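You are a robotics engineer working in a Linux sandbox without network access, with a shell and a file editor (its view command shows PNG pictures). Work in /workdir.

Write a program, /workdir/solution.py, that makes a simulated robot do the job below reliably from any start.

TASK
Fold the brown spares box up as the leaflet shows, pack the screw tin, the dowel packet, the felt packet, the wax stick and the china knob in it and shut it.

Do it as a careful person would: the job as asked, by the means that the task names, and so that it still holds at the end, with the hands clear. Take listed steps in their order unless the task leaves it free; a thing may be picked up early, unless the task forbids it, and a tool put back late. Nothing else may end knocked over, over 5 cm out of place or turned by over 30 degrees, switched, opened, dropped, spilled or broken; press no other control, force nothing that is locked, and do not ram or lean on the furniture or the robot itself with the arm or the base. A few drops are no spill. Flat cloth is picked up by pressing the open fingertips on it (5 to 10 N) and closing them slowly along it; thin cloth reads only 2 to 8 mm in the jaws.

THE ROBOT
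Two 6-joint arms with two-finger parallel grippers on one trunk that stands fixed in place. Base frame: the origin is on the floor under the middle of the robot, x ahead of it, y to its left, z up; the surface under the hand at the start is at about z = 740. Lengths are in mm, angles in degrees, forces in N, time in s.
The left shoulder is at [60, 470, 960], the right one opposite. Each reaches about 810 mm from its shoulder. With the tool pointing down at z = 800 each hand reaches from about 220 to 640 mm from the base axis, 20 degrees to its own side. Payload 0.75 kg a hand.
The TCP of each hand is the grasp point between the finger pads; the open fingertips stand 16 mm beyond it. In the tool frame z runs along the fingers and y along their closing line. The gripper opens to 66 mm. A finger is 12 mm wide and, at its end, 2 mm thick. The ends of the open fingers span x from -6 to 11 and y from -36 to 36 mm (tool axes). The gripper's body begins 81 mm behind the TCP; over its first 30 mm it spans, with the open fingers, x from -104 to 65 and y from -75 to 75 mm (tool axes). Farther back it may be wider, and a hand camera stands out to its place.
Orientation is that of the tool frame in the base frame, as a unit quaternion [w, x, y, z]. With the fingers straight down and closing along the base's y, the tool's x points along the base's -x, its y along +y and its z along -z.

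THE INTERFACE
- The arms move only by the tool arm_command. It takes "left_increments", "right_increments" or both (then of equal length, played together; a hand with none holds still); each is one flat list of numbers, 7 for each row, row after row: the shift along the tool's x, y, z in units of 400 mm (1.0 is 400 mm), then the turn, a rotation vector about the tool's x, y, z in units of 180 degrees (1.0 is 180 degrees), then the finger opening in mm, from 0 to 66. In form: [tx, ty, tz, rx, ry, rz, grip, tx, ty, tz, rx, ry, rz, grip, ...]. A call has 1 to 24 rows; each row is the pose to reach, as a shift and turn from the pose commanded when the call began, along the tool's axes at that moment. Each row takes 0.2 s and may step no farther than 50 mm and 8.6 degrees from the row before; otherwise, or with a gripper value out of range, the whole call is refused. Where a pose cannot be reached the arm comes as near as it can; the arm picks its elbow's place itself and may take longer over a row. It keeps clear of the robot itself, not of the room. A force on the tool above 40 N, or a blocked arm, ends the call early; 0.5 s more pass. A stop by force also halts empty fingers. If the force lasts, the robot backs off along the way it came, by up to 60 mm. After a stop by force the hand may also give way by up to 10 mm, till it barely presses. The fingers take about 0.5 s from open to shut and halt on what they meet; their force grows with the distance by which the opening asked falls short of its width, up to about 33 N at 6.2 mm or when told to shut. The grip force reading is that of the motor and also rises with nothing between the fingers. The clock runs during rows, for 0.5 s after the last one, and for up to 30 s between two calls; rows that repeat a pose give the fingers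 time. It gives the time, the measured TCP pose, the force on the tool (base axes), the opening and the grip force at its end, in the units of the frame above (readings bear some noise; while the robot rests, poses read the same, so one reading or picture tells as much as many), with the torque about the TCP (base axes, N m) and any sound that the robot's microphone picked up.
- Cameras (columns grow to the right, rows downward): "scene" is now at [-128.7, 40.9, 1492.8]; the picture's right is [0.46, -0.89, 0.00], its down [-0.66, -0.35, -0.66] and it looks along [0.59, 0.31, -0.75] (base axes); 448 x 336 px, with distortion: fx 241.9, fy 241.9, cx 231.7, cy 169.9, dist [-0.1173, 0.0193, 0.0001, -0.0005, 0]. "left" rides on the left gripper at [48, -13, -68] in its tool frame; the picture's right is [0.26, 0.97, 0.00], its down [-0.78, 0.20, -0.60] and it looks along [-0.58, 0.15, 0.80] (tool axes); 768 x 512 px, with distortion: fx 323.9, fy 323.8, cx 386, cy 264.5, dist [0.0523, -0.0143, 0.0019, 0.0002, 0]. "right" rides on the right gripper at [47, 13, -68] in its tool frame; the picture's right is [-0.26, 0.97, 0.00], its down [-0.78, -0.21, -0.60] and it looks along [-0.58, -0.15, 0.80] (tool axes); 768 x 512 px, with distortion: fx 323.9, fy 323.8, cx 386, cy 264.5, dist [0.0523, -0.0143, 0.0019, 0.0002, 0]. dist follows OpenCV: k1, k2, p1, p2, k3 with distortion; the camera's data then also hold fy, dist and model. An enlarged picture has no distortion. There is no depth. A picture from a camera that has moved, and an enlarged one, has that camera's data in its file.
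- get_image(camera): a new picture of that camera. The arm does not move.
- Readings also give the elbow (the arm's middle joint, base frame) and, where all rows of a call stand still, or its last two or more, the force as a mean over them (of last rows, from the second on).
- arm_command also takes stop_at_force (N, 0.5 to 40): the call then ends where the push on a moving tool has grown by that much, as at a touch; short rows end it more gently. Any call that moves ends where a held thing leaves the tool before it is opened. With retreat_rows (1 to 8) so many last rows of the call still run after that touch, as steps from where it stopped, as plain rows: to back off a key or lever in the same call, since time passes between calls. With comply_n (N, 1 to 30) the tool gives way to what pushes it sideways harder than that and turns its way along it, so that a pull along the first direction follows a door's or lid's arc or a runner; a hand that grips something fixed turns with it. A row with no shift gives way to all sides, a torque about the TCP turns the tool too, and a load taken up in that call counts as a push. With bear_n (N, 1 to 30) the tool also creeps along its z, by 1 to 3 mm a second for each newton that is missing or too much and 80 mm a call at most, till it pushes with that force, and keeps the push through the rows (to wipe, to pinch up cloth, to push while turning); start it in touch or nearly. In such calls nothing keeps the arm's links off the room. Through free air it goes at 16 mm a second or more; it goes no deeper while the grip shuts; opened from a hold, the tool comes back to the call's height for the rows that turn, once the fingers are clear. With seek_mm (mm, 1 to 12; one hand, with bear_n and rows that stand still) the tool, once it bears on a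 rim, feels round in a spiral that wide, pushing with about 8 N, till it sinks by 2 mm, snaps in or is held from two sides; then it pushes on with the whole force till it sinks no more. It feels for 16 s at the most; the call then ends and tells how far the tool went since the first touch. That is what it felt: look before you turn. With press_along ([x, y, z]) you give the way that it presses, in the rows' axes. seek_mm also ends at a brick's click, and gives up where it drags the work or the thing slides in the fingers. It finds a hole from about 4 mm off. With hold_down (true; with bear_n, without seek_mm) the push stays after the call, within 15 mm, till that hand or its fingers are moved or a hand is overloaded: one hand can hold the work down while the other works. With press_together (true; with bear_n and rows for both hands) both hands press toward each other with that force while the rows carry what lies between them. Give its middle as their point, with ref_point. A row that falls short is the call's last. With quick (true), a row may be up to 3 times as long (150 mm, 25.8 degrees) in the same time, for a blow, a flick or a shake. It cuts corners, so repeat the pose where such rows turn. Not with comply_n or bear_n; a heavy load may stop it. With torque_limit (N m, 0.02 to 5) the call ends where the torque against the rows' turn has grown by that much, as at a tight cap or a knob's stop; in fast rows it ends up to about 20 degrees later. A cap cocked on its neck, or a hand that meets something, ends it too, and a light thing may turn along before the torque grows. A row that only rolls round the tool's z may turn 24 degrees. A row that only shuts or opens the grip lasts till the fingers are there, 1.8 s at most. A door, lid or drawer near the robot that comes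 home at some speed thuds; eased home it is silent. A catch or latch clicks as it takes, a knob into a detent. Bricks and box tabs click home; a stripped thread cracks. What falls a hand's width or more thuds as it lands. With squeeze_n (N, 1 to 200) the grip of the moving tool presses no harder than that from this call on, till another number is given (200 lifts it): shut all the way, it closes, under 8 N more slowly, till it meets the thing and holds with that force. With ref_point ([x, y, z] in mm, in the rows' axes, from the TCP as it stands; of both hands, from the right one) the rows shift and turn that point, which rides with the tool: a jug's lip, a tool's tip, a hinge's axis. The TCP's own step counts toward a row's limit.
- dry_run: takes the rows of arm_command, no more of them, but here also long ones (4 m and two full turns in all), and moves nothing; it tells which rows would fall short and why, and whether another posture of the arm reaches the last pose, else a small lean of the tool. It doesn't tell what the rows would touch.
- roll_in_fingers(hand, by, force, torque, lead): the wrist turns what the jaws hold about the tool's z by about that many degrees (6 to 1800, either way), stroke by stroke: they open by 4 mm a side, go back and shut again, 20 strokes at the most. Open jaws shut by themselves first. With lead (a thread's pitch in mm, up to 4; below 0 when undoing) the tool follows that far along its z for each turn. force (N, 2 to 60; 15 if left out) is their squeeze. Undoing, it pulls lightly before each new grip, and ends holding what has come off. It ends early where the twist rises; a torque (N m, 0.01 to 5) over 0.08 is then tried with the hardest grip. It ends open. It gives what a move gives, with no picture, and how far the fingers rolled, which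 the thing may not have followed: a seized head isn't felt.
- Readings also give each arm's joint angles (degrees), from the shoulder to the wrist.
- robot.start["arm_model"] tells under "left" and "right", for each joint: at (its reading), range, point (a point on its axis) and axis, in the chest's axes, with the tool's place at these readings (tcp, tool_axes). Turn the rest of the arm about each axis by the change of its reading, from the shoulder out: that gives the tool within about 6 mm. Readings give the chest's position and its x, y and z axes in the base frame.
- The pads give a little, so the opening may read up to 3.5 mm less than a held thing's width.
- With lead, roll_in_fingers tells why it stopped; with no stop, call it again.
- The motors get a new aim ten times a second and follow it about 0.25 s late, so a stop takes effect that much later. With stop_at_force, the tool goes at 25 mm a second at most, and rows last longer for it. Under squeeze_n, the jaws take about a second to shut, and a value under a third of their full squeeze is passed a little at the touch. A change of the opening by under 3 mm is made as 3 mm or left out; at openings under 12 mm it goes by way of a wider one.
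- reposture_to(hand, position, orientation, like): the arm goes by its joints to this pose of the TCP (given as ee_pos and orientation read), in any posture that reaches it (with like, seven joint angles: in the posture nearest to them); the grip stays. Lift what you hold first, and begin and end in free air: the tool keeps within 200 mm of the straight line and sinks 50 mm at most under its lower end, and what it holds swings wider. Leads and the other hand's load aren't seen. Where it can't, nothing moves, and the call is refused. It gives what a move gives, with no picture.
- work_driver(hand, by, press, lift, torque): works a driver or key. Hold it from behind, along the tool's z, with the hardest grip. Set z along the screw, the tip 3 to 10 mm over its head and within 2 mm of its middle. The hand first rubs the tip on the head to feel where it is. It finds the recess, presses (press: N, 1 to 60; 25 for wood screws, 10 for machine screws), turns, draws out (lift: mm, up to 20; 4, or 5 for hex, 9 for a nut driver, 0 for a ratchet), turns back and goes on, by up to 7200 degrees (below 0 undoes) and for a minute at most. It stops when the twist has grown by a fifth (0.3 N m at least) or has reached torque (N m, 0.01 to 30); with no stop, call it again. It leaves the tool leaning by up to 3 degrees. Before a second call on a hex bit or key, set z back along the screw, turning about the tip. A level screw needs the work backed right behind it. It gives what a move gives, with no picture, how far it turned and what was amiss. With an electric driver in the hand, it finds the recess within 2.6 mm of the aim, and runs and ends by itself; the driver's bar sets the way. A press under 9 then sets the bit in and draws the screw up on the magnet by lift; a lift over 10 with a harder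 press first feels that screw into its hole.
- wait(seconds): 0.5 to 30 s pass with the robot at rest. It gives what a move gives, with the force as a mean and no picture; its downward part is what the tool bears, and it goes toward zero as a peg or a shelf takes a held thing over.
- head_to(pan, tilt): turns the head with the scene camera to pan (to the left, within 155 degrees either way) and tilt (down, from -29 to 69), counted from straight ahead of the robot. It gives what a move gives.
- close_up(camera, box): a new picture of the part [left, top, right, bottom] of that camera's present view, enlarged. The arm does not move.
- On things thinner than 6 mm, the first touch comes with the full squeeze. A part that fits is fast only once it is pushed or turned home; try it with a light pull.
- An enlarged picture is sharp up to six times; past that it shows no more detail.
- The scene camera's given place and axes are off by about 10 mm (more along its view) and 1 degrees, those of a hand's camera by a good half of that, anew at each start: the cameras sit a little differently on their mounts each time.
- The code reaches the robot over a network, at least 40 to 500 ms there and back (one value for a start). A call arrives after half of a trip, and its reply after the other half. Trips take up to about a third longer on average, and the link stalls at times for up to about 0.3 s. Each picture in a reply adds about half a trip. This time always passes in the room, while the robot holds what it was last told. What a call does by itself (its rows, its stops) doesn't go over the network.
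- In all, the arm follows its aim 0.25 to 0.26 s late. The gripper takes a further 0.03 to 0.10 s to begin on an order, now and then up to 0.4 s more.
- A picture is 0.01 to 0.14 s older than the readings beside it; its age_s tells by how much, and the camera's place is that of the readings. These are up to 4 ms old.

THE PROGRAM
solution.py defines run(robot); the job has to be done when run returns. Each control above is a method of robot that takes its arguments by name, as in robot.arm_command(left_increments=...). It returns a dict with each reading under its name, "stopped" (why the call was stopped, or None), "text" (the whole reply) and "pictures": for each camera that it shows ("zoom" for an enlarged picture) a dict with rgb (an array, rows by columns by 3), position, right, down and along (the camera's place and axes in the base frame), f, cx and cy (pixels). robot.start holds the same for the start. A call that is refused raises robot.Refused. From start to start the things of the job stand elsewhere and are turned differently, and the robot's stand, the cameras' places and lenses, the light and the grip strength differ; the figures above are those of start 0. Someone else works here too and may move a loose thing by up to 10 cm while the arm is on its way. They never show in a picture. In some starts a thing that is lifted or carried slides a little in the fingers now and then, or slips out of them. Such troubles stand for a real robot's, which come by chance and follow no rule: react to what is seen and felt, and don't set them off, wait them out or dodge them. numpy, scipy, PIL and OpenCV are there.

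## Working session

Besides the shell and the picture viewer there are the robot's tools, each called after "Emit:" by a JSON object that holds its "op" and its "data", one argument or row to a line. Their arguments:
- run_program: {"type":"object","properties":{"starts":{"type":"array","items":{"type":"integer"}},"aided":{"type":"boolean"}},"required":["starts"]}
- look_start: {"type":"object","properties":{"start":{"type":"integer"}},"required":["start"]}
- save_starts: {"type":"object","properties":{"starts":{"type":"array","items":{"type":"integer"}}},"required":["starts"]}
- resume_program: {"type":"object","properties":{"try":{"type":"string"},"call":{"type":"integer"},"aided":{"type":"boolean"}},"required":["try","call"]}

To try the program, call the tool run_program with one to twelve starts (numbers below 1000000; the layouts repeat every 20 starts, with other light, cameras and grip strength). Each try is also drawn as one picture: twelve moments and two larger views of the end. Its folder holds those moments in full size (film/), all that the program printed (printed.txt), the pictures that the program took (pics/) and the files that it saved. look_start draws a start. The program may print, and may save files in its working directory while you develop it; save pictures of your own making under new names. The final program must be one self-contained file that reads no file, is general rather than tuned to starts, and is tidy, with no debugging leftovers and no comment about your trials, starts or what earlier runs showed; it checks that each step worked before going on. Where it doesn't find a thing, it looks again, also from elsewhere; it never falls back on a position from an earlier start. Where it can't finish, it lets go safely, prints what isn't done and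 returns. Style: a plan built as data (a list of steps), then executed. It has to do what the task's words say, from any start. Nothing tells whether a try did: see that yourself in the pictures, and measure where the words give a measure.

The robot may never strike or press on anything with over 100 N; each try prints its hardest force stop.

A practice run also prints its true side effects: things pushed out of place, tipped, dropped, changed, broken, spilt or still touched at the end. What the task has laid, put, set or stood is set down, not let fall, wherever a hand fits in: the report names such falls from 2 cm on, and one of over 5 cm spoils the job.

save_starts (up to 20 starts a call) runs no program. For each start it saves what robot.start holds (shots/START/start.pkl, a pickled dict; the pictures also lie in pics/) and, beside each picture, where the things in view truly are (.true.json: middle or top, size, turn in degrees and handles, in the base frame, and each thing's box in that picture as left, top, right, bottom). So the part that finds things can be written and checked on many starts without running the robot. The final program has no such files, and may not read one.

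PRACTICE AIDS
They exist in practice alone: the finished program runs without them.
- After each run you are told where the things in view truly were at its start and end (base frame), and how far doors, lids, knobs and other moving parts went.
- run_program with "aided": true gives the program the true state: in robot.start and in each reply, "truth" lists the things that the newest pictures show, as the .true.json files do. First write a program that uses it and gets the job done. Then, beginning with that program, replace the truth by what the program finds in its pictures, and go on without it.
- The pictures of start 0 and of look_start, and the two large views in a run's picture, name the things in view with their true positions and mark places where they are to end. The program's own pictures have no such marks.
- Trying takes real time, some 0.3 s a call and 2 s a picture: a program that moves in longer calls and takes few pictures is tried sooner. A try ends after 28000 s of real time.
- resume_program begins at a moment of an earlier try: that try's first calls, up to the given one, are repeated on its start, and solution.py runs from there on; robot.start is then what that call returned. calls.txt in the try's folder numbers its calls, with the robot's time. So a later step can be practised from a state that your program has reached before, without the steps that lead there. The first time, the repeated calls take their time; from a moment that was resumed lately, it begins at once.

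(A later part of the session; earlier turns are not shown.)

```bash
cd /workdir; cat dev/a_base.py dev/b_arm.py dev/c_box.py
```

```text
"""Folds the spares box, packs the five parts in it and shuts it.

Lengths are in mm, angles in degrees, forces in N. Poses are 4 x 4 matrices in the robot's base frame.
"""
import itertools
import math
import re

import cv2
import numpy as np
from scipy.ndimage import gaussian_filter1d
from scipy.optimize import least_squares
from scipy.spatial.transform import Rotation

TABLE = 740.0
X, Y, Z = np.eye(3)


class Trouble(Exception):
    """A step can't go on as planned."""


# ---------------------------------------------------------------- geometry

def cs(a):
    return math.cos(math.radians(a)), math.sin(math.radians(a))


def heading(a):
    return np.array(cs(a))


def bearing(v):
    return math.degrees(math.atan2(v[1], v[0]))


def wrapped(a, period=360):
    return (a + period / 2) % period - period / 2


def rx(a):
    c, s = cs(a)
    return np.array([[1, 0, 0], [0, c, -s], [0, s, c]])


def ry(a):
    c, s = cs(a)
    return np.array([[c, 0, s], [0, 1, 0], [-s, 0, c]])


def rz(a):
    c, s = cs(a)
    return np.array([[c, -s, 0], [s, c, 0], [0, 0, 1]])


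def unit(v):
    v = np.asarray(v, float)
    return v / np.maximum(np.linalg.norm(v, axis=-1, keepdims=True), 1e-9)


def dot(a, b):
    return (a * b).sum(-1)


def rotvec(R):
    return np.degrees(Rotation.from_matrix(R).as_rotvec())


def from_rotvec(v):
    return Rotation.from_rotvec(np.radians(v)).as_matrix()


def frame(z, y):
    z = unit(z)
    y = unit(np.asarray(y, float) - z * (z @ y))
    return np.column_stack([np.cross(y, z), y, z])


def pose(R, p=(0, 0, 0)):
    T = np.eye(4)
    T[:3, :3], T[:3, 3] = R, p
    return T


def inv(T):
    return pose(T[:3, :3].T, -T[:3, :3].T @ T[:3, 3])


def apply(T, P):
    return np.asarray(P, float) @ T[:3, :3].T + T[:3, 3]


def at(R, point, target):
    """The pose with the axes R that brings one of its points to the target."""
    return pose(R, np.asarray(target, float) - R @ np.asarray(point, float))


def moved(T, shift):
    return pose(T[:3, :3], T[:3, 3] + shift)


def nudge(x):
    return pose(from_rotvec(x[:3]), x[3:6])


def blend(A, B, s):
    turn = rotvec(A[:3, :3].T @ B[:3, :3])
    return pose(A[:3, :3] @ from_rotvec(s * turn), A[:3, 3] + s * (B[:3, 3] - A[:3, 3]))


def gap(A, B):
    """Distance and angle between two poses."""
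    return np.linalg.norm(A[:3, 3] - B[:3, 3]), np.linalg.norm(rotvec(A[:3, :3].T @ B[:3, :3]))


def yaw_of(T):
    return bearing(T[:2, 0])


def in_polygon(polygon, P):
    a = np.asarray(polygon, float)
    b = np.roll(a, -1, 0)
    x, y = P[:, :1], P[:, 1:2]
    left = x < a[:, 0] + (y - a[:, 1]) * (b[:, 0] - a[:, 0]) / (b[:, 1] - a[:, 1] + 1e-9)
    return (((a[:, 1] > y) != (b[:, 1] > y)) & left).sum(1) % 2 == 1


# ---------------------------------------------------------------- the arms

SIDE = {'left': -1, 'right': 1}
Q_LOW = np.array([-175, -104, 2, -175, -105, -175.0])
Q_HIGH = np.array([175, 70, 178, 175, 126, 175.0])
ELBOW_BEND, LINK, HAND = 59.55, 300.0, 199.7
TOOL_AXES = np.array([[0, 0, 1], [0, 1, 0], [-1, 0, 0.0]])
DOWN = frame(-Z, Y)
OPEN = 66.0
TIP = np.array([3.3, 0, 16])
FULL_GRIP = 200
MOUNT = {name: pose(frame([-.577, -.153 * m, .802], [-.778, -.205 * m, -.597]), [47.4, 12.5 * m, -68.4])
         for name, m in SIDE.items()}


def shoulder(name):
    return np.array([60, -470.0 * SIDE[name], 960])


def chain(name, q):
    """The tool's pose, and a point and the direction of each joint's axis."""
    m, S = SIDE[name], shoulder(name)
    R1 = rz(m * q[0])
    R2 = R1 @ ry(q[1])
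    R3 = R2 @ ry(q[2] - 90)
    R4 = R3 @ rx(m * q[3])
    R5 = R4 @ ry(q[4])
    R6 = R5 @ rx(m * q[5])
    E = S + R2 @ [ELBOW_BEND, 0, LINK]
    W = E + R3[:, 0] * LINK
    axes = np.array([m * Z, R1[:, 1], R1[:, 1], m * R3[:, 0], R4[:, 1], m * R5[:, 0]])
    return pose(R6 @ TOOL_AXES, W + R6[:, 0] * HAND), np.array([S, S, E, W, W, W]), axes


def fk(name, q):
    return chain(name, q)[0]


def ik(name, T, near=None):
    m, R6 = SIDE[name], T[:3, :3] @ TOOL_AXES.T
    d = T[:3, 3] - HAND * R6[:, 0] - shoulder(name)
    a, b, span = math.hypot(ELBOW_BEND, LINK), LINK, np.linalg.norm(d)
    if not 80 < span < a + b - 0.01:
        return None
    q1, up = bearing(d), bearing([math.hypot(d[0], d[1]), d[2]])
    q2 = 90 - up - math.degrees(math.acos((a * a + span * span - b * b) / (2 * a * span))) - bearing([LINK, ELBOW_BEND])
    q3 = 90 - up + math.degrees(math.acos((b * b + span * span - a * a) / (2 * b * span))) - q2
    M = (rz(q1) @ ry(q2 + q3 - 90)).T @ R6
    q5 = math.degrees(math.acos(np.clip(M[0, 0], -1, 1)))
    both = [np.array([m * q1, q2, q3, m * bearing([-s * M[2, 0], s * M[1, 0]]), s * q5,
                      m * bearing([s * M[0, 2], s * M[0, 1]])]) for s in (1, -1)]
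    return both[0] if near is None else min(both, key=lambda q: np.abs(q - near)[3:].sum())


def lead(name, q, way, push=None):
    """How far the soft joints must be told beyond q to get there against sag and friction, and to push with a force."""
    T, P, A = chain(name, q)
    masses = [((P[1] + P[2]) / 2, 0.8, 1), ((P[2] + P[3]) / 2, 0.7, 2), (0.6 * P[3] + 0.4 * T[:3, 3], 0.8, 5)]
    weight = sum(-9.81e-3 * mass * np.cross(A, p - P)[:, 2] * (np.arange(6) <= link) for p, mass, link in masses)
    friction = np.array([.2, .6, .5, .1, .15, .03])
    torque = friction * way
    if push is not None:
        torque = torque + np.cross(A, T[:3, 3] - P) @ push / 1000
    side = np.clip(torque / friction, -1, 1)
    play = np.array([.19, .42 + .09 * abs(weight[1]), .41, .17, .22, .18])
    sag = np.array([0, .15, 0, 0, 0, 0]) + np.array([0, .17, .145, .5, .55, 0]) * weight
    return side * play - sag + (torque - friction * side) / np.array([3.5, 6.5, 6.5, .9, 1.8, .5])


class Slipped(Trouble):
    """What the hand carried has left it."""


class Arm:
    """One arm, moved in true poses: the errors of its readings and the give of its joints are allowed for."""

    def __init__(self, robot, name):
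        self.robot, self.name = robot, name
        self.offset, self.shift, self.mount = np.zeros(6), np.zeros(3), MOUNT[name]
        self.way, self.extra_press = np.zeros(6), 0.0
        self.carrying, self.lost = False, True
        self.take(robot.start)
        self.sent, self.aim_q, self.grip = self.q.copy(), self.q.copy(), self.width

    def take(self, reply):
        q = np.delete(reply[self.name + '_joint angles'], 2)
        T, P, A = chain(self.name, q)
        J = np.radians(np.cross(A, T[:3, 3] - P).T)
        self.q = q + J.T @ np.linalg.solve(J @ J.T + 16 * np.eye(3), np.array(reply[self.name + '_ee_pos']) - T[:3, 3])
        self.width, self.force = reply[self.name + '_grip_width'], np.array(reply[self.name + '_ft_force'])
        self.reply = reply

    def true(self, q):
        return moved(fk(self.name, q + self.offset), self.shift)

    @property
    def now(self):
        return self.true(self.q)

    @property
    def aim(self):
        return self.true(self.aim_q)

    def joints(self, T, near=None):
        q = ik(self.name, moved(T, -self.shift), None if near is None else near + self.offset)
        return None if q is None else q - self.offset

    def room(self, T):
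        """How far the joints stay from their limits at this pose; below 0 where it is out of reach."""
        q = self.joints(T)
        return -999 if q is None else min(np.minimum(q - Q_LOW, Q_HIGH - q).min(), 168 - q[2])

    def wait(self, seconds):
        self.take(self.robot.wait(seconds=seconds))

    def swing(self, T):
        """Goes to a pose in free air by the joints."""
        q = self.joints(T)
        if q is None:
            raise Trouble('a pose is out of reach')
        way = np.sign(q - self.q)
        sent = q + lead(self.name, q, way)
        C = fk(self.name, sent)
        reply = self.robot.reposture_to(hand=self.name, position=C[:3, 3].tolist(),
                                        orientation=np.roll(Rotation.from_matrix(C[:3, :3]).as_quat(), 1).tolist(),
                                        like=np.insert(sent, 2, 0).tolist())
        self.sent, self.aim_q, self.way, self.lost = sent, q, way, False
        self.heed(reply)

    def heed(self, reply):
        """Takes in a move's reply. Gives the row at which a released grip cut it short, if it did."""
        self.take(reply)
        if not reply['stopped']:
            return None
        self.sent = self.q.copy()
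        row = re.search(r'row (\d+).*held thing', reply['stopped'])
        if row and not self.carrying:
            return int(row.group(1))
        self.aim_q, self.lost = self.q.copy(), True
        raise (Slipped if row else Trouble)(reply['stopped'])

    def send(self, rows, **options):
        """Plays rows of (joint angles, opening)."""
        while rows:
            start, q0, g0, flat, ends = inv(fk(self.name, self.sent)), self.sent, self.grip, [], []
            for q, g in rows:
                mm, deg = gap(fk(self.name, q0), fk(self.name, q))
                n = max(1, math.ceil(mm / 45), math.ceil(deg / 8))
                if ends and ends[-1] + n > 24:
                    break
                for f in np.arange(1, n + 1) / n:
                    D = start @ fk(self.name, q0 + (q - q0) * f)
                    flat += [*(D[:3, 3] / 400), *(rotvec(D[:3, :3]) / 180), min(OPEN, max(0, g0 + (g - g0) * f))]
                q0, g0 = q, g
                ends.append(len(flat) // 7)
            reply = self.robot.arm_command(**{self.name + '_increments': [float(a) for a in flat]}, **options)
            self.sent, self.grip = q0, g0
            cut = self.heed(reply)
            done = len(ends) if cut is None else sum(end < cut for end in ends)
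            self.grip = g0 if cut is None else rows[done][1]
            rows = rows[done:]

    def path(self, points, mm=25, deg=6.5, hold=1, push=None, **options):
        """Goes in straight lines through poses, or (pose, opening) pairs, at so many mm and degrees a row."""
        rows, A, g0, q, turned_at = [], self.aim, self.grip, self.aim_q, self.aim_q
        for point in points:
            B, g = point if isinstance(point, tuple) else (point, g0)
            far, round_by = gap(A, B)
            n = max(1, math.ceil(far / mm - 1e-6), math.ceil(round_by / deg - 1e-6))
            todo = [(i / n, 1 / n) for i in range(n, 0, -1)]
            while todo:
                f, step = todo.pop()
                ahead = self.joints(blend(A, B, f), q)
                if ahead is None or (ahead < Q_LOW).any() or (ahead > Q_HIGH).any():
                    raise Trouble('a path leaves the reach of the arm')
                if abs(ahead[3] - q[3]) > 6 and step > .02 / n:
                    todo += [(f, step / 2), (f - step / 2, step / 2)]
                    continue
                q = ahead
                going = np.abs(q - turned_at) > 0.08
                self.way, turned_at = np.where(going, np.sign(q - turned_at), self.way), np.where(going, q, turned_at)
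                rows.append((q + lead(self.name, q, self.way, push), g0 + (g - g0) * f))
            A, g0 = B, g
        self.aim_q = q
        self.send(rows + rows[-1:] * hold, **options)

    def bear(self, points, force, **options):
        """Runs through the points pressing down, and corrects the press by what is felt on the way."""
        for i in range(0, len(points), 3):
            self.path(points[i:i + 3], hold=0, push=-Z * (force + self.extra_press), **options)
            self.extra_press = np.clip(self.extra_press + .6 * (force - self.force[2]), -10, 12)

    def rise(self, by):
        self.path([moved(self.aim, Z * by)], hold=0)

    def travel(self, T, opening=OPEN, height=TABLE + 190):
        """Goes up to a safe height, over, and down to the pose."""
        self.extra_press = 0.0
        over = moved(T, Z * max(0, height - T[2, 3]))
        if self.aim[2, 3] < height - 1:
            self.path([(moved(self.aim, Z * (height - self.aim[2, 3])), opening)], mm=35, hold=0)
        self.swing(over)
        if over[2, 3] > T[2, 3] or self.grip != opening:
            self.path([(T, opening)], mm=30)

    def let_go(self):
        """Opens the hand and draws it back and up from wherever it is."""
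        self.carrying = False
        for _ in range(3):
            T = self.aim
            back = moved(T, 8 * Z - 12 * T[:3, 2])
            try:
                return self.path([(back, OPEN), moved(back, 40 * Z - 50 * T[:3, 2])], mm=8, squeeze_n=FULL_GRIP)
            except Trouble:
                continue


# ---------------------------------------------------------------- the box

CARD, HALF_U, HALF_V, WALL, ROLL, LID, FLAP = 2.8, 96.4, 81.6, 55.0, 6.8, 153.6, 47.0


def mirrored(half):
    return half + [(-u, v) for u, v in reversed(half)]


def flipped(polygon, su, sv):
    return [(su * u, sv * v) for u, v in polygon]


EAR = [(99.3, 78.2), (149.9, 78.2), (149.9, 118), (140.5, 138.4), (99.3, 138.4)]
WING = [(92.3, 143), (97.5, 143), (110.5, 150.5), (122, 163), (131.5, 178), (139.3, 194.5), (139.3, 265.2),
        (94, 283), (92.3, 283)]
SIDE_WALL = [(96.4, -78.2), (151.7, -78.2), (151.7, 78.2), (96.4, 78.2)]
# For each panel, in the flat blank (u across, v toward the lid): its parent, a point of its crease,
# the way it points from there, and its outline.
PANELS = {
    'base': (None, None, None, mirrored([(96.4, -81.6), (96.4, 81.6)])),
    'left side': ('base', (-96.4, 0), (-1, 0), flipped(SIDE_WALL, -1, 1)),
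    'right side': ('base', (96.4, 0), (1, 0), SIDE_WALL),
    'left front ear': ('left side', (0, -78.2), (0, -1), flipped(EAR, -1, -1)),
    'right front ear': ('right side', (0, -78.2), (0, -1), flipped(EAR, 1, -1)),
    'left back ear': ('left side', (0, 78.2), (0, 1), flipped(EAR, -1, 1)),
    'right back ear': ('right side', (0, 78.2), (0, 1), EAR),
    'front wall': ('base', (0, -81.6), (0, -1), mirrored([(96.4, -81.6), (96.4, -136.6)])),
    'wall top': ('front wall', (0, -136.6), (0, -1), mirrored([(93.8, -136.6), (93.8, -143.4)])),
    'inner wall': ('wall top', (0, -143.4), (0, -1), mirrored(
        [(93.8, -143.4), (91, -196.8), (71.2, -196.8), (69.7, -199.8), (36.6, -199.8), (35, -196.8)])),
    'back wall': ('base', (0, 81.6), (0, 1), mirrored([(96.4, 81.6), (96.4, 136.4)])),
    'lid': ('back wall', (0, 136.4), (0, 1), mirrored([(92.3, 136.4), (92.3, 290)])),
    'left lid wing': ('lid', (-92.3, 0), (-1, 0), flipped(WING, -1, 1)),
    'right lid wing': ('lid', (92.3, 0), (1, 0), WING),
    'lid flap': ('lid', (0, 290), (0, 1), mirrored([(87.6, 290), (75.8, 337)])),
}
NAMES = list(PANELS)
HINGES = NAMES[1:]


def lineage(name):
    return [] if name is None else [name] + lineage(PANELS[name][0])


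def hinge_axis(name):
    way = PANELS[name][2]
    return np.array([way[1], -way[0], 0.0])


def edge_samples(step=5.0):
    """Points along the panels' edges: panel, place, direction, outward normal, and 1 for a cut or 0 for a crease."""
    rows = []
    for k, name in enumerate(NAMES):
        polygon = np.array(PANELS[name][3], float)
        for a, b in zip(polygon, np.roll(polygon, -1, 0)):
            d = unit(b - a)
            n = np.array([d[1], -d[0]])
            if in_polygon(polygon, ((a + b) / 2 + .3 * n)[None])[0]:
                n = -n
            count = round(np.linalg.norm(b - a) / step)
            for p in a + np.outer((np.arange(count) + .5) / max(count, 1), b - a):
                beside = [o for o in NAMES if o != name and in_polygon(PANELS[o][3], (p + .5 * n)[None])[0]]
                if not any(PANELS[o][0] == name for o in beside):
                    rows.append((k, *p, *d, *n, PANELS[name][0] not in beside))
    return np.array(rows)


EDGES = edge_samples()
CARRIES = {name: np.array([name in lineage(other) for other in NAMES]) for name in NAMES}


class Box:
    """Where the box lies and how far each crease is folded."""

    def __init__(self, x, y, yaw, angles=None):
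        self.x, self.y, self.yaw = x, y, yaw
        self.angles = dict(angles or dict.fromkeys(HINGES, 0.0))
        self.pose = pose(rz(yaw), (x, y, TABLE + CARD / 2))

    def __getitem__(self, name):
        return self.angles[name]

    def placed(self, x, y, yaw):
        return Box(x, y, yaw, self.angles)

    def folded(self, angles):
        return Box(self.x, self.y, self.yaw, {**self.angles, **angles})

    def panels(self):
        """For each panel, the pose that takes its flat coordinates into the room."""
        T = {'base': self.pose}
        for name in HINGES:
            parent, point, way, _ = PANELS[name]
            R = ry(-way[0] * self[name]) if way[0] else rx(way[1] * self[name])
            T[name] = T[parent] @ at(R, (*point, 0), (*point, 0))
        return T


def first_hit(panels, eye, rays):
    """The multiple of each ray at which it first meets a panel."""
    best = np.full(len(rays), np.inf)
    for name, T in panels.items():
        o, d = (eye - T[:3, 3]) @ T[:3, :3], rays @ T[:3, :3]
        s = -o[2] / (d[:, 2] + 1e-9)
        hit = (s > 0) & (s < best) & in_polygon(PANELS[name][3], o[:2] + s[:, None] * d[:, :2])
        best[hit] = s[hit]
    return best
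```

```bash
cd /workdir; cat dev/d_see.py dev/e_track.py
```

```text
# ---------------------------------------------------------------- pictures

def blurred(image, sigma):
    return cv2.GaussianBlur(image, (0, 0), sigma)


def sample(image, uv):
    grid = uv.astype(np.float32).reshape(len(uv), -1, 2)
    values = cv2.remap(image, grid[..., 0], grid[..., 1], cv2.INTER_LINEAR, borderMode=cv2.BORDER_CONSTANT)
    return values.reshape(uv.shape[:-1] + image.shape[2:])


def finger_corners(width, sign, back):
    """The corners, in the tool frame, of a finger's last so many mm."""
    half = width / 2 + .04
    return np.array([[x, sign * y, 16 - d] for d in (0, back) for x, y in (
        (8.4 + .2 * d, half + 1.63 + .44 * d), (8.4 + .2 * d, half + .098 * d),
        (-1.7 - .356 * d, half + .098 * d), (-1.7 - .356 * d, half + 1.63 + .44 * d))])


class View:
    """A picture with the pose of its camera. For a hand's camera that pose follows from the arm's calibration."""

    def __init__(self, picture, arm=None):
        self.rgb, self.arm = picture['rgb'], arm
        self.lens = (picture['f'], picture.get('fy', picture['f']), picture['cx'], picture['cy'], *picture['dist'][:4])
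        self.given = pose(frame(picture['along'], picture['down']), picture['position'])
        self.correction = np.zeros(6)
        self.log = np.log(blurred(self.rgb.astype(np.float32), .8) + 12)
        covered = cv2.morphologyEx((self.rgb.max(2) < 75).astype(np.uint8), cv2.MORPH_OPEN, np.ones((5, 5), np.uint8))
        if arm:
            self.q, self.width = arm.q.copy(), arm.width
            self.cover_fingers(covered)
        self.clear = 1 - cv2.dilate(covered, np.ones((9, 9), np.uint8)).astype(np.float32)
        self.outline, self.lines = self.edge_maps()

    @property
    def camera(self):
        return (self.arm.true(self.q) @ self.arm.mount if self.arm else self.given) @ nudge(self.correction)

    def pixels(self, P, camera=None):
        """Where points show, and whether they lie before the camera."""
        P = apply(inv(self.camera if camera is None else camera), P)
        fx, fy, cx, cy, k1, k2, p1, p2 = self.lens
        z = np.maximum(P[..., 2], 1.0)
        x, y = P[..., 0] / z, P[..., 1] / z
        r = np.minimum(x * x + y * y, 2.6)
        k = 1 + k1 * r + k2 * r * r
        uv = np.stack([fx * (x * k + 2 * p1 * x * y + p2 * (r + 2 * x * x)) + cx,
                       fy * (y * k + p1 * (r + 2 * y * y) + 2 * p2 * x * y) + cy], -1)
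        return np.clip(uv, -3000, 3000)

    def cover_fingers(self, covered):
        for sign in (-1, 1):
            knuckle = np.array([[x, sign * (self.width / 2 + y), z] for y in (4, 27)
                                for x, z in ((22, -36), (30, -48), (-24, -40), (-28, -60), (26, -58))])
            for C in (finger_corners(self.width, sign, 55), knuckle):
                P = np.concatenate([C + (c - C) * f for c in C for f in (0, .25, .5)])
                P = P[apply(inv(self.arm.mount), P)[:, 2] > 8]
                cv2.fillConvexPoly(covered, cv2.convexHull(self.pixels(P, self.arm.mount).astype(np.int32)), 1)

    def edge_maps(self):
        """Smoothed fields of the sharp edges: from card toward table, and (as doubled angles) of any kind."""
        fine, soft = (np.stack([cv2.Sobel(blurred(self.log, sigma), cv2.CV_32F, *order, scale=1 / 8)
                                for order in ((1, 0), (0, 1))], 2) for sigma in (.7, 4))

        def weight(strength, wide, faint):
            sharp = np.maximum(strength - .8 * wide, 0)
            return (sharp ** 2 / (sharp ** 2 + faint ** 2) / (strength + 1e-6))[..., None]
        paler = np.array([-.3, .7, .6], np.float32)
        outline = fine @ paler * weight(*(np.linalg.norm(g @ paler, axis=2) for g in (fine, soft)), .012)
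        gx, gy = fine[:, :, 0], fine[:, :, 1]
        strength, wide = (np.sqrt((g * g).sum((2, 3))) for g in (fine, soft))
        lines = np.dstack([dot(gx, gx) - dot(gy, gy), 2 * dot(gx, gy)]) * weight(strength, wide, .016) / (strength[..., None] + 1e-6)
        return outline * self.clear[..., None], lines * self.clear[..., None]

    def nearest_edge(self, uv, normal, reach, signed):
        """For each point, how far along its normal the likeliest edge lies, and whether there is one."""
        steps = np.arange(-reach - 2, reach + 2.1, .5)
        line = uv[:, None] + normal[:, None] * steps[:, None]
        slope = 2 * gaussian_filter1d(sample(self.log, line), 1.5, axis=1, order=1)
        strength = np.where(signed[:, None], slope @ [-.1, .5, .6], np.linalg.norm(slope, axis=2) / 1.8)
        strength[cv2.erode(sample(self.clear, line), np.ones((1, 9), np.uint8)) < 1] = 0
        peak = (strength > np.roll(strength, 1, 1)) & (strength >= np.roll(strength, -1, 1)) & (np.abs(steps) <= reach)
        k = (peak * np.minimum(strength, .06) * np.exp(-.7 * (steps / reach) ** 2)).argmax(1).clip(1, len(steps) - 2)
        a, b, c = (strength[np.arange(len(uv)), k + i] for i in (-1, 0, 1))
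        found = peak[np.arange(len(uv)), k] & (b > .012) & (a != 0) & (c != 0)
        return steps[k] + .25 * (a - c) / np.minimum(a - 2 * b + c, -1e-6), found


def finger_outline(width, mount):
    """Points on the outline of the fingers as their camera sees them, and the outline's direction there."""
    points, ways = [], []
    for sign in (-1, 1):
        C = finger_corners(width, sign, 40)
        P = apply(inv(mount), C)
        xy = (P[:, :2] / P[:, 2:]).astype(np.float32)
        hull = cv2.convexHull(xy, returnPoints=False)[:, 0]
        for a, b in zip(hull, np.roll(hull, -1)):
            if min(a, b) < 4:
                n = int(np.linalg.norm(xy[a] - xy[b]) * (108 if max(a, b) < 4 else 40))
                points += [C[a] + (C[b] - C[a]) * f for f in np.linspace(0, 1, n + 2)[1:-1]]
                ways += [unit(C[b] - C[a])] * n
    return np.array(points), np.array(ways)


def finger_edges(view, mount, reach):
    """Outline points of the fingers, with the places and normals of the dark edges found for them."""
    P, D = finger_outline(view.width, mount)
    uv = view.pixels(P, mount)
    normal = unit(view.pixels(P + .2 * D, mount) - uv)[:, ::-1] * [1, -1]
    steps = np.arange(-reach - 2, reach + 2.1, .5)
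    line = np.exp(sample(view.log, uv[:, None] + normal[:, None] * steps[:, None])).mean(2)
    slope = np.where(np.roll(line, 6, 1) < 105, 2 * gaussian_filter1d(line, 2, axis=1, order=1), 0)[:, 4:-4]
    k = slope.argmax(1)
    inside = ((uv > reach + 8) & (uv < np.array(view.rgb.shape[1::-1]) - reach - 8)).all(1)
    i = np.flatnonzero((slope.max(1) > 8) & inside & (k > 0) & (k < slope.shape[1] - 1))
    a, b, c = (slope[i, k[i] + j] for j in (-1, 0, 1))
    offset = steps[4:-4][k[i]] + .25 * (a - c) / np.minimum(a - 2 * b + c, -1e-6)
    return P[i], uv[i] + normal[i] * offset[:, None], normal[i]


def fit_mount(name, views):
    """How the camera truly sits on the hand, from where the fingers show at several openings."""
    x, spread = np.zeros(6), np.array([.8, .8, .8, 8, 8, 20])
    for reach in (40, 25, 12, 6, 3):
        found = [finger_edges(view, MOUNT[name] @ nudge(x), reach) for view in views]

        def misses(x):
            mount = MOUNT[name] @ nudge(x)
            return np.concatenate([dot(view.pixels(P, mount) - uv, normal)
                                   for view, (P, uv, normal) in zip(views, found)] + [x / spread])
        x = least_squares(misses, x, loss='cauchy', f_scale=reach / 5).x
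    return MOUNT[name] @ nudge(x)


# ---------------------------------------------------------------- finding the box

def seen_edges(view, box, panels=None):
    """The edge points that the view should show: panel, place, pixel, normal in the picture, and if against the table."""
    E = EDGES if panels is None else EDGES[panels[EDGES[:, 0].astype(int)]]
    T, camera = box.panels(), view.camera
    k, eye = E[:, 0].astype(int), camera[:3, 3]
    M = np.array([T[name] for name in NAMES])[k, :3]
    P, along, out = (np.einsum('nij,nj->ni', M[:, :, :2], E[:, i:i + 2]) for i in (1, 3, 5))
    P += M[:, :, 3]
    aside = unit(np.cross(P - eye, along))
    aside *= np.sign(dot(aside, out))[:, None]
    P += M[:, :, 2] * np.sign(dot(M[:, :, 2], aside))[:, None] * CARD / 2
    far = np.linalg.norm(P - eye, axis=1)
    before, behind = (first_hit(T, eye, np.concatenate([P, P + 4 * aside]) - eye).reshape(2, -1) - 1) * far
    bare = np.isinf(behind)
    shown = (before > -5) & (bare | (behind > 6) & (E[:, 7] > 0)) & ((P - eye) @ camera[:3, 2] > .45 * far)
    uv = view.pixels(P, camera)
    normal = unit(view.pixels(P + .2 * along, camera) - uv)[:, ::-1] * [1, -1]
    normal *= np.sign(dot(normal, view.pixels(P + .2 * aside, camera) - uv))[:, None]
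    return k[shown], P[shown], uv[shown], normal[shown], bare[shown]


def agreement(maps, uv, normal, bare):
    """How well the picture's edges bear out each point. uv may hold several trial places for each."""
    if not len(uv):
        return np.zeros(uv.shape[:-1])
    nx, ny = normal.T
    weights = np.column_stack([normal * bare[:, None], np.column_stack([nx * nx - ny * ny, 2 * nx * ny]) * ~bare[:, None]])
    return np.einsum('n...c,nc->n...', sample(maps, uv), weights)


def smoothed_maps(view, sigma):
    return blurred(np.dstack([view.outline, view.lines]), sigma) * math.hypot(1, sigma / 1.2)


def search_place(views, box, panels, reach, turns, step):
    """Tries the box at all places near its last one and gives the best."""
    shifts = np.array(list(itertools.product(np.arange(-reach, reach + .1, step), repeat=2)))
    shifts, middle = np.pad(shifts, ((0, 0), (0, 1))), box.pose[:3, 3]
    score = np.zeros((len(turns), len(shifts)))
    for view in views:
        maps, camera = smoothed_maps(view, max(1, step * view.lens[0] / 550)), view.camera
        for i, turn in enumerate(turns):
            _, P, _, normal, bare = seen_edges(view, box.placed(box.x, box.y, box.yaw + turn), panels)
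            some = slice(0, None, max(2, int(step / 2)))
            uv = view.pixels(P[some, None] + shifts, camera)
            score[i] += agreement(maps, uv, normal[some], bare[some]).sum(0)
    i, j = np.unravel_index(score.argmax(), score.shape)
    return box.placed(*(middle + shifts[j])[:2], box.yaw + turns[i])


def search_angles(views, box, ranges):
    """Tries one or two creases at all angles in their ranges and gives the best."""
    maps = [smoothed_maps(view, 1.5) for view in views]
    panels = np.any([CARRIES[name] for name in ranges], 0)

    def score(trial):
        total = 0
        for view, m in zip(views, maps):
            _, _, uv, normal, bare = seen_edges(view, trial, panels)
            if len(uv):
                total += (agreement(m, uv, normal, bare) - .15 * sample(view.clear, uv)).sum()
        return total
    grid = itertools.product(*(np.arange(low, high + 1, 3.0) for low, high in ranges.values()))
    return max((box.folded(dict(zip(ranges, angles))) for angles in grid), key=score)


def refine(views, box, reaches=(6, 4, 3, 2), creases=3.0, place=50.0, cameras=1.0, arm=None):
    """Moves the model onto the edges in the views. The numbers tell how far each kind of unknown is in doubt.

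    With an arm, its joint offsets are fitted too. Gives the box and the share of its outline that was found.
    """
    spread = np.concatenate([[place, place, place / 3], np.full(len(HINGES), creases),
                             [.8, .6, .6, 3.5, 2, 2, 3, 3, 2] if arm else np.zeros(9),
                             np.tile([.2, .2, .15, .7, .7, .7], len(views)) * cameras]) + 1e-4
    own = 3 + len(HINGES) + 9
    x = np.concatenate([np.zeros(own - 9), np.r_[arm.offset, arm.shift] if arm else np.zeros(9), np.zeros(6 * len(views))])
    first = box
    for view in views:
        view.correction = np.zeros(6)
    for reach in np.repeat(reaches, 2):
        H, g, hits, tried = np.diag(spread ** -2.0), -x / spread ** 2, 0, 0
        T = box.panels()
        for i, view in enumerate(views):
            k, P, uv, normal, bare = seen_edges(view, box)
            if not len(k):
                continue
            miss, found = view.nearest_edge(uv, normal, reach, bare)
            camera, clear = view.camera, sample(view.clear, uv) > .99
            hits, tried = hits + (found & bare & clear & (np.abs(miss) < 1.5)).sum(), tried + (bare & clear).sum()
            slope = np.column_stack([dot(view.pixels(P + .1 * e, camera) - uv, normal) * 10 for e in (X, Y, Z)])

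            def turning(point, axis):
                return np.radians(np.cross(P - point, slope) @ axis)
            J = np.zeros((len(P), len(x)))
            J[:, :3] = np.column_stack([slope[:, :2], turning(box.pose[:3, 3], Z)])
            for j, name in enumerate(HINGES):
                J[:, 3 + j] = CARRIES[name][k] * turning(apply(T[name], (*PANELS[name][1], 0)), T[name][:3, :3] @ hinge_axis(name))
            if arm:
                _, points, axes = chain(arm.name, view.q + arm.offset)
                J[:, own - 9:own] = -np.column_stack([*map(turning, points + arm.shift, axes), slope])
            J[:, own + 6 * i:own + 6 * i + 6] = -np.column_stack([turning(camera[:3, 3], camera[:3, :3]), slope @ camera[:3, :3]])
            weight = found * np.where(bare, .3, .1) / (1 + (miss / (reach / 3)) ** 2) * (2 / reach) ** 2
            H, g = H + J.T @ (J * weight[:, None]), g + J.T @ (weight * miss)
        x = x + np.linalg.solve(H, g)
        box = Box(first.x + x[0], first.y + x[1], first.yaw + x[2], {n: first[n] + a for n, a in zip(HINGES, x[3:])})
        for i, view in enumerate(views):
            view.correction = x[own + 6 * i:own + 6 * i + 6]
        if arm:
            arm.offset, arm.shift = x[own - 9:own - 3], x[own - 3:own]
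    return box, hits / max(tried, 20)


def find_blank(view):
    """The flat blank, anywhere before the left arm."""
    box = search_place([view], Box(430, 380, 0), None, 240, np.arange(-90, 91, 4), 8)
    return refine([view], search_place([view], box, None, 12, np.arange(-4, 5), 3), (3, 2), creases=0)


def table_edge(view, box):
    """The x at which the pale table begins, before the box."""
    xs = box.x + np.arange(-300, -100, 2.0)
    P = np.array([[(x, y, TABLE) for y in box.y + np.arange(-250, 200, 10)] for x in xs])
    bright = np.median(sample(view.log, view.pixels(P))[..., 1], axis=1)
    return xs[gaussian_filter1d(bright, 2, order=1).argmax()]
```

```bash
cd /workdir; cat dev/f_fold.py
```

```text
# ---------------------------------------------------------------- folding

class Crease:
    """The upright plane across a crease that lies on the table: s runs outward from the crease, z up."""

    def __init__(self, arm, box, name, leans=(0, 25, 50), along=0.0):
        _, point, way, outline = PANELS[name]
        self.length = {'wall top': 60.2, 'front wall': 56.4 + ROLL * cs(box['wall top'])[0]}.get(
            name, ((np.array(outline) - point) @ way).max())
        self.deepest = 45 if name == 'wall top' else self.length + 3
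        self.origin = apply(box.pose, (point[0], 222 if 'wing' in name else point[1], 0))
        self.out = box.pose[:3, :3] @ (*way, 0)
        self.turn = max((1, -1), key=lambda turn: min(arm.room(self.tool(a, 60, (-10, 0), -1, turn)) for a in leans))
        self.origin = self.origin + along * self.tool(0, 0, (0, 0), 1)[:3, 0]

    def tool(self, lean, opening, tip, finger, turn=None):
        """The pose with the inner (-1) or outer (1) fingertip at tip, the hand leaning inward."""
        turn, (c, s) = turn or self.turn, cs(lean)
        return at(frame(s * self.out - c * Z, self.out * turn), TIP + Y * finger * turn * opening / 2,
                  self.origin + self.out * tip[0] + Z * tip[1])

    def read(self, arm, finger):
        p = apply(arm.now, TIP + Y * finger * self.turn * arm.width / 2) - self.origin
        return np.array([p @ self.out, p[2]])

    def edge(self, angle, side=1.5):
        """The flap's far edge, so much to the outer side of the card's middle."""
        return self.length * heading(angle) + side * heading(angle - 90)


def touch(arm, crease, lean, tip, finger):
    """Sets one fingertip down lightly and tells the height at which it is read there."""
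    arm.path([crease.tool(lean, OPEN, (tip[0], tip[1] + 5), finger)], hold=0)
    arm.path([crease.tool(lean, OPEN, (tip[0], tip[1] - 1), finger)], mm=2, push=-Z * 6, hold=2)
    return crease.read(arm, finger)[1]


def lift(arm, c, by=42, press=16):
    """Starts a flat flap: one finger pins the card behind the crease, the other takes the flap up by its edge."""
    n = c.length
    arm.travel(c.tool(2, OPEN, (n + 5 - OPEN, 70), -1))
    on_card = touch(arm, c, 2, (n + 1 - OPEN, 1.4), -1)
    arm.path([c.tool(2, OPEN, (n + 1 - OPEN, 7), -1)], hold=0)
    on_table = touch(arm, c, -6, (n + 7, -1.4), 1)
    level = -math.degrees(math.asin(np.clip((on_card - on_table) / OPEN, -.1, .15)))
    arm.path([c.tool(-6, OPEN, (n + 7, on_table + .4), 1)])
    arm.path([c.tool(-6, OPEN, (n - 5, on_table + .4), 1)], mm=2)
    edge = c.read(arm, 1)[0]
    pin = np.array([edge - OPEN, on_card])
    arm.path([c.tool(lean, OPEN, (edge, on_table), 1) for lean in (-6, level - .4)], deg=2, push=-Z * 8)
    arm.path([(c.tool(level - .4, OPEN - 1, pin, -1), OPEN - 6)], hold=4, squeeze_n=7, push=-Z * 14)
    inside = arm.width + 1 - n

    def leaning(lean, up=0.0, opening=None):
        ca, sa = cs(lean - level)
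        span = inside * ca + math.sqrt(max(0, n * n - (inside * sa) ** 2))
        return c.tool(lean, opening or span, pin + [0, up], -1), opening or span - 6
    arm.path([leaning(level + a) for a in (1, 2, 3.5)], hold=0, push=-Z * press, squeeze_n=7)
    arm.bear([leaning(a) for a in range(3, by + 1, 3)], press)
    arm.wait(2)
    note(arm, 'lifted')
    arm.path([leaning(by * (1 - .7 * f), 8 * f, OPEN) for f in np.linspace(.1, 1, 6)], hold=0, squeeze_n=FULL_GRIP)
    arm.path([c.tool(0, OPEN, pin + [0, 65], -1)])


def squeeze_plan(c, start, pin, top, most=44):
    """Rows of (flap angle, lean, opening) while the outer finger folds the flap toward the pinning one."""
    height, rows = (c.edge(start) - pin)[1], []
    for angle in np.arange(start, max(start, top) + .1):
        v = c.edge(angle) - pin
        lean = bearing(v) - math.degrees(math.asin(min(1, height / np.linalg.norm(v))))
        if rows and angle > 70 + rows[-1][1]:
            lean = rows[-1][1] + .6
        if rows and lean > most and angle < most + 48:
            break
        lean = min(lean, most)
        across, flare = heading(lean), .098 * (v @ heading(lean + 90))
        if angle < 95 + lean:
            opening = v @ across - flare
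        else:
            opening = (c.edge(angle, 0) - pin) @ heading(angle - 90) / (across @ heading(angle - 90))
        if rows and angle > 100 and (c.edge(angle, -1.5) - pin) @ across < -flare - 1:
            break
        rows.append((angle, lean, opening))
    kept = rows[:1]
    for row in rows[1:]:
        if abs(row[1] - kept[-1][1]) >= 4 or abs(row[2] - kept[-1][2]) >= 3.2:
            kept.append(row)
    return np.array(kept + rows[-1:])


def squeeze(arm, c, start, top):
    """Folds a raised flap on, as far as top where the fingers allow it. Tells how far that was."""
    edge = c.edge(start)
    inside = OPEN + .098 * edge[1] - edge[0]
    shift = 3 if inside < c.deepest else 0
    pin = np.array([-min(inside - 1, c.deepest), 1.5])
    plan = squeeze_plan(c, start, pin, top if pin[0] < -28 else min(top, 122))
    pin[0] -= shift
    over = edge[0] + 7 - OPEN
    arm.travel(c.tool(-1, OPEN, (over, max(70, edge[1] + 12)), -1))
    arm.path([c.tool(-1, OPEN, (over, max(5, edge[1] - 8)), -1)], mm=15, hold=0)
    arm.path([c.tool(-1, OPEN, pin + [0, 3.5], -1)], mm=4)
    arm.path([c.tool(0, OPEN, pin, -1)], mm=2)
    arm.path([c.tool(0, OPEN, pin, -1)], push=-Z * 16)
    for part, grip in ((plan[plan[:, 0] < 100], 9), (plan[plan[:, 0] >= 100], 20)):
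        arm.bear([(c.tool(lean, w - 2, pin, -1), max(0, w - 3)) for _, lean, w in part], 20, squeeze_n=grip)
    arm.wait(2)
    reached, lean, w = plan[-1]
    note(arm, 'sq%.0f' % reached)
    arm.path([(c.tool(lean * (1 - .75 * f), w + (OPEN - w) * f, pin, -1), w + (OPEN - w) * f)
              for f in np.linspace(0, 1, 9)], hold=0, push=-Z * 8, squeeze_n=FULL_GRIP)
    arm.path([c.tool(lean * .2, OPEN, pin + [0, 15], -1), c.tool(0, OPEN, (max(-40, pin[0]), 70), -1)])
    return reached


def ear_plan(box, name, top):
    """Rows of (pose, opening, ear angle) while one finger pins the base and the other sweeps the ear round."""
    side, (_, v0), (_, sv), outline = PANELS[name]
    su, start = np.sign(outline[0][0]), max(0, box[name])
    turn, to_side = -su * sv, inv(box.panels()[side])

    def polar(radius, angle):
        return np.array([su * (HALF_U - radius * cs(angle)[1]), v0 + sv * radius * cs(angle)[0], 1.5])
    room = min(1, (64.5 - 53 * max(0, cs(box[side])[0])) / 70)
    pinned_at = min(start + min(50, math.degrees(math.asin(room))), 105)
    pin, rows = polar(70, pinned_at), []
    for angle in np.arange(start - 40, 170, 2.0):
        across = polar(np.interp(angle - pinned_at, (10, 50), (46, 44)), angle) - pin
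        opening = np.linalg.norm(across)
        if opening > OPEN and angle > pinned_at:
            break
        if opening > OPEN + 1.5:
            continue
        opening, (c, s) = min(opening, OPEN), cs(2)
        R = frame(s * unit(across) - c * Z, across * turn) @ ry(np.interp(angle, (52, 80), (14, 0)))
        T = box.pose @ at(R, (-1.7, -turn * opening / 2, 16), pin)
        F = apply(to_side @ T, np.concatenate([finger_corners(opening, turn, d)[4:] for d in range(2, 66, 3)]))
        radius = np.hypot(F[:, 2], F[:, 1] - v0)
        pushed = np.degrees(np.arctan2(F[:, 2], sv * (F[:, 1] - v0)) + 1.4 / radius)
        rows.append((T, opening, np.where(in_polygon(outline, np.column_stack([F[:, 0], v0 + sv * radius])), pushed, -99).max()))
        if rows[-1][2] >= top:
            break
    return turn, rows


def sweep_ear(arm, box, name, top=148, press=22):
    turn, plan = ear_plan(box, name, top)
    plan = list(itertools.takewhile(lambda row: arm.room(row[0]) > 5, plan))
    if not plan:
        raise Trouble(f'the {name} is out of reach')
    kept = plan[:1]
    for row in plan[1:]:
        if abs(row[1] - kept[-1][1]) >= 3.1 or gap(row[0], kept[-1][0])[1] > 5:
            kept.append(row)
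    kept.append(plan[-1])
    T, opening, _ = plan[0]
    aside = T[:3, 1] * turn * [9, 9, 0]
    arm.travel(moved(T, Z * 70 + aside), opening)
    arm.path([moved(T, Z * 40 + aside), moved(T, Z * 8)], mm=10, hold=0, squeeze_n=FULL_GRIP)
    arm.path([T], mm=3)
    arm.path([T], push=-Z * press)
    arm.bear([row[:2] for row in kept], press)
    arm.wait(2)
    note(arm, 'ear%.0f' % plan[-1][2])
    arm.path([row[:2] for row in kept[::-1] if row[2] > .6 * plan[-1][2] - 15] or [arm.aim], push=-Z * 8, hold=0)
    arm.rise(75)


def roll_over(arm, box, spot=42, drag=10, opening=60):
    """Draws the front wall upright by the inner wall, turns that down behind the ears and pinches its tabs home."""
    c = Crease(arm, box, 'front wall', along=10)
    wall, roof = box['front wall'], box['front wall'] + box['wall top'] + box['inner wall']

    def on_roof(f):
        slope = roof + (180 - roof) * f
        return WALL * heading(wall + (90 - wall) * f) + spot * heading(slope) + 1.4 * heading(slope - 90) - [drag * f, 0]
    arm.travel(c.tool(-6, opening, on_roof(0) + [8, 20], -1), opening)
    arm.path([c.tool(-6, opening, on_roof(0) + [2, 3], -1)], mm=5, squeeze_n=FULL_GRIP)
    arm.path([c.tool(-6, opening, on_roof(f), -1) for f in np.linspace(0, 1, 9)], mm=5, deg=3, hold=0)
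    note(arm, 'roof')
    c.origin = c.origin - 5 * c.out
    radius = -ROLL - c.read(arm, -1)[0]

    def turned_down(a):
        tip = np.array([-ROLL, WALL]) + radius * heading(180 + a) + 1.4 * heading(90 + a)
        span = 4 - tip[0] - 2.6 * a / 90
        return c.tool(0, span, tip, -1), span
    for a in (10, 20, 35, 50, 65):
        arm.path([turned_down(a - 5), turned_down(a)], mm=5, deg=3, hold=0, push=-Z * (5 if a < 60 else 0))
        note(arm, 'a%d' % a)
    pinch_tabs(arm, c)


def pinch_tabs(arm, c):
    """Pinches the two front walls together at their feet till the tabs have slid over the base to their slots."""
    arm.path([(c.tool(0, 34, (2, z), 1), 34) for z in (12, 4)], mm=5, hold=0, squeeze_n=FULL_GRIP)
    arm.path([(c.tool(0, 26, (2, 4), 1), 24), (c.tool(0, 18, (2, 4), 1), 0)], mm=5, hold=3)
    for i in range(20):
        if arm.width < 12:
            break
        arm.wait(3)
    note(arm, 'pinch%d' % i)
    arm.path([(arm.aim, 40)], hold=2)
    note(arm, 'open')
    arm.rise(90)


def take_wall(arm, box, name, leans=(0,)):
    """Pinches a standing wall. Gives the hand's pose in the box's frame."""
    c = Crease(arm, box, name, leans)
    middle = -ROLL / 2 if name == 'front wall' else 0
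    over = middle + 40 * cs(box[name])[0]
    arm.travel(c.tool(0, 0, (over, 75), 1), 40)
    arm.path([c.tool(0, 0, (over, 25), 1)], mm=12, hold=0)
    arm.path([(c.tool(0, 0, (middle, 25), 1), 0)], hold=5, squeeze_n=12)
    if arm.width < 1 or arm.width > 14:
        raise Trouble(f'the {name} is not between the fingers')
    return inv(box.pose) @ arm.aim


def release_wall(arm):
    arm.path([(arm.aim, 36)], hold=2, squeeze_n=FULL_GRIP)
    arm.rise(60)


def slide(arm, box, name, goal):
    """Slides the box over the table by one of its walls."""
    hold = take_wall(arm, box, name)
    arm.path([goal.pose @ hold], mm=15, deg=3)
    release_wall(arm)


def tip_up(arm, box, top=100):
    """Creases the back wall, which lies on the table, by tipping the box over it and back."""
    hold = take_wall(arm, box, 'front wall', (0, -45, -top))
    arm.path([(arm.aim, 0)], squeeze_n=FULL_GRIP)
    hinge = np.array([0, HALF_V, 0])
    way = [box.pose @ at(rx(-a), hinge, hinge - Z * min(3, .15 * a)) @ hold for a in range(0, top + 1, 5)]
    arm.path(way[1:])
    note(arm, 'tipped')
    arm.path(way[::-1])
    release_wall(arm)


def shut_lid(arm, box):
    """Pushes the lid over with one finger, and with the other folds its flap in behind the front wall."""
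    c = Crease(arm, box, 'back wall', (-20, 0, 40))

    def on_lid(wall, lid, radius=LID):
        return WALL * heading(wall) + radius * heading(wall + lid) + CARD / 2 * heading(wall + lid - 90)

    def pushing(lean, wall, lid, radius):
        return c.tool(lean, OPEN, on_lid(wall, lid, radius), 1), OPEN

    def pinching(lid, flap, radius=132, down=33):
        back = on_lid(90, lid, radius)
        span = back - (on_lid(90, lid) - CARD / 2 * (heading(lid) - heading(lid + flap)) + down * heading(90 + lid + flap))
        opening = min(OPEN, np.linalg.norm(span))
        return c.tool(bearing(span), opening, back, 1), opening

    def go(points, tag, **options):
        arm.path(points, mm=10, deg=4, hold=0, **options)
        note(arm, tag)
    wall, flap, end = box['back wall'], box['lid flap'], on_lid(box['back wall'], box['lid'])
    arm.travel(c.tool(-15, OPEN, end + [30, 60], 1), height=TABLE + 260)
    arm.path([c.tool(-20, OPEN, end + [5, -22], 1)], squeeze_n=FULL_GRIP)
    go([c.tool(-20, OPEN, on_lid(a, 8) - [8, 20], 1) for a in np.linspace(wall, max(wall, 55), 4)], 'b55')
    go([pushing(-20, 65, 10, 138), pushing(-15, 78, 11, 137), pushing(-10, 90, 13, 136)], 'b90')
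    go([pushing(-8, 90, a, 136) for a in range(20, 46, 5)], 'l45')
    go([pushing(-12, 90, 55, 135), pinching(58, flap - 27, 134, 36), pinching(60, flap - 12, 133, 34)], 'over')
    go([pinching(np.interp(a, (75, 112), (61, 66)), a) for a in (*np.linspace(flap, 112, 7), 112, 112)], 'flap')
    go([pinching(a, 112) for a in (69, 72, 76)], 'in')
    go([pushing(15, 90, 77, 132)] * 2 + [pushing(8, 90, a, 132) for a in (83, 91, 91, 91)], 'shut')
    arm.path([moved(arm.aim, Z * 100)], mm=8)
```

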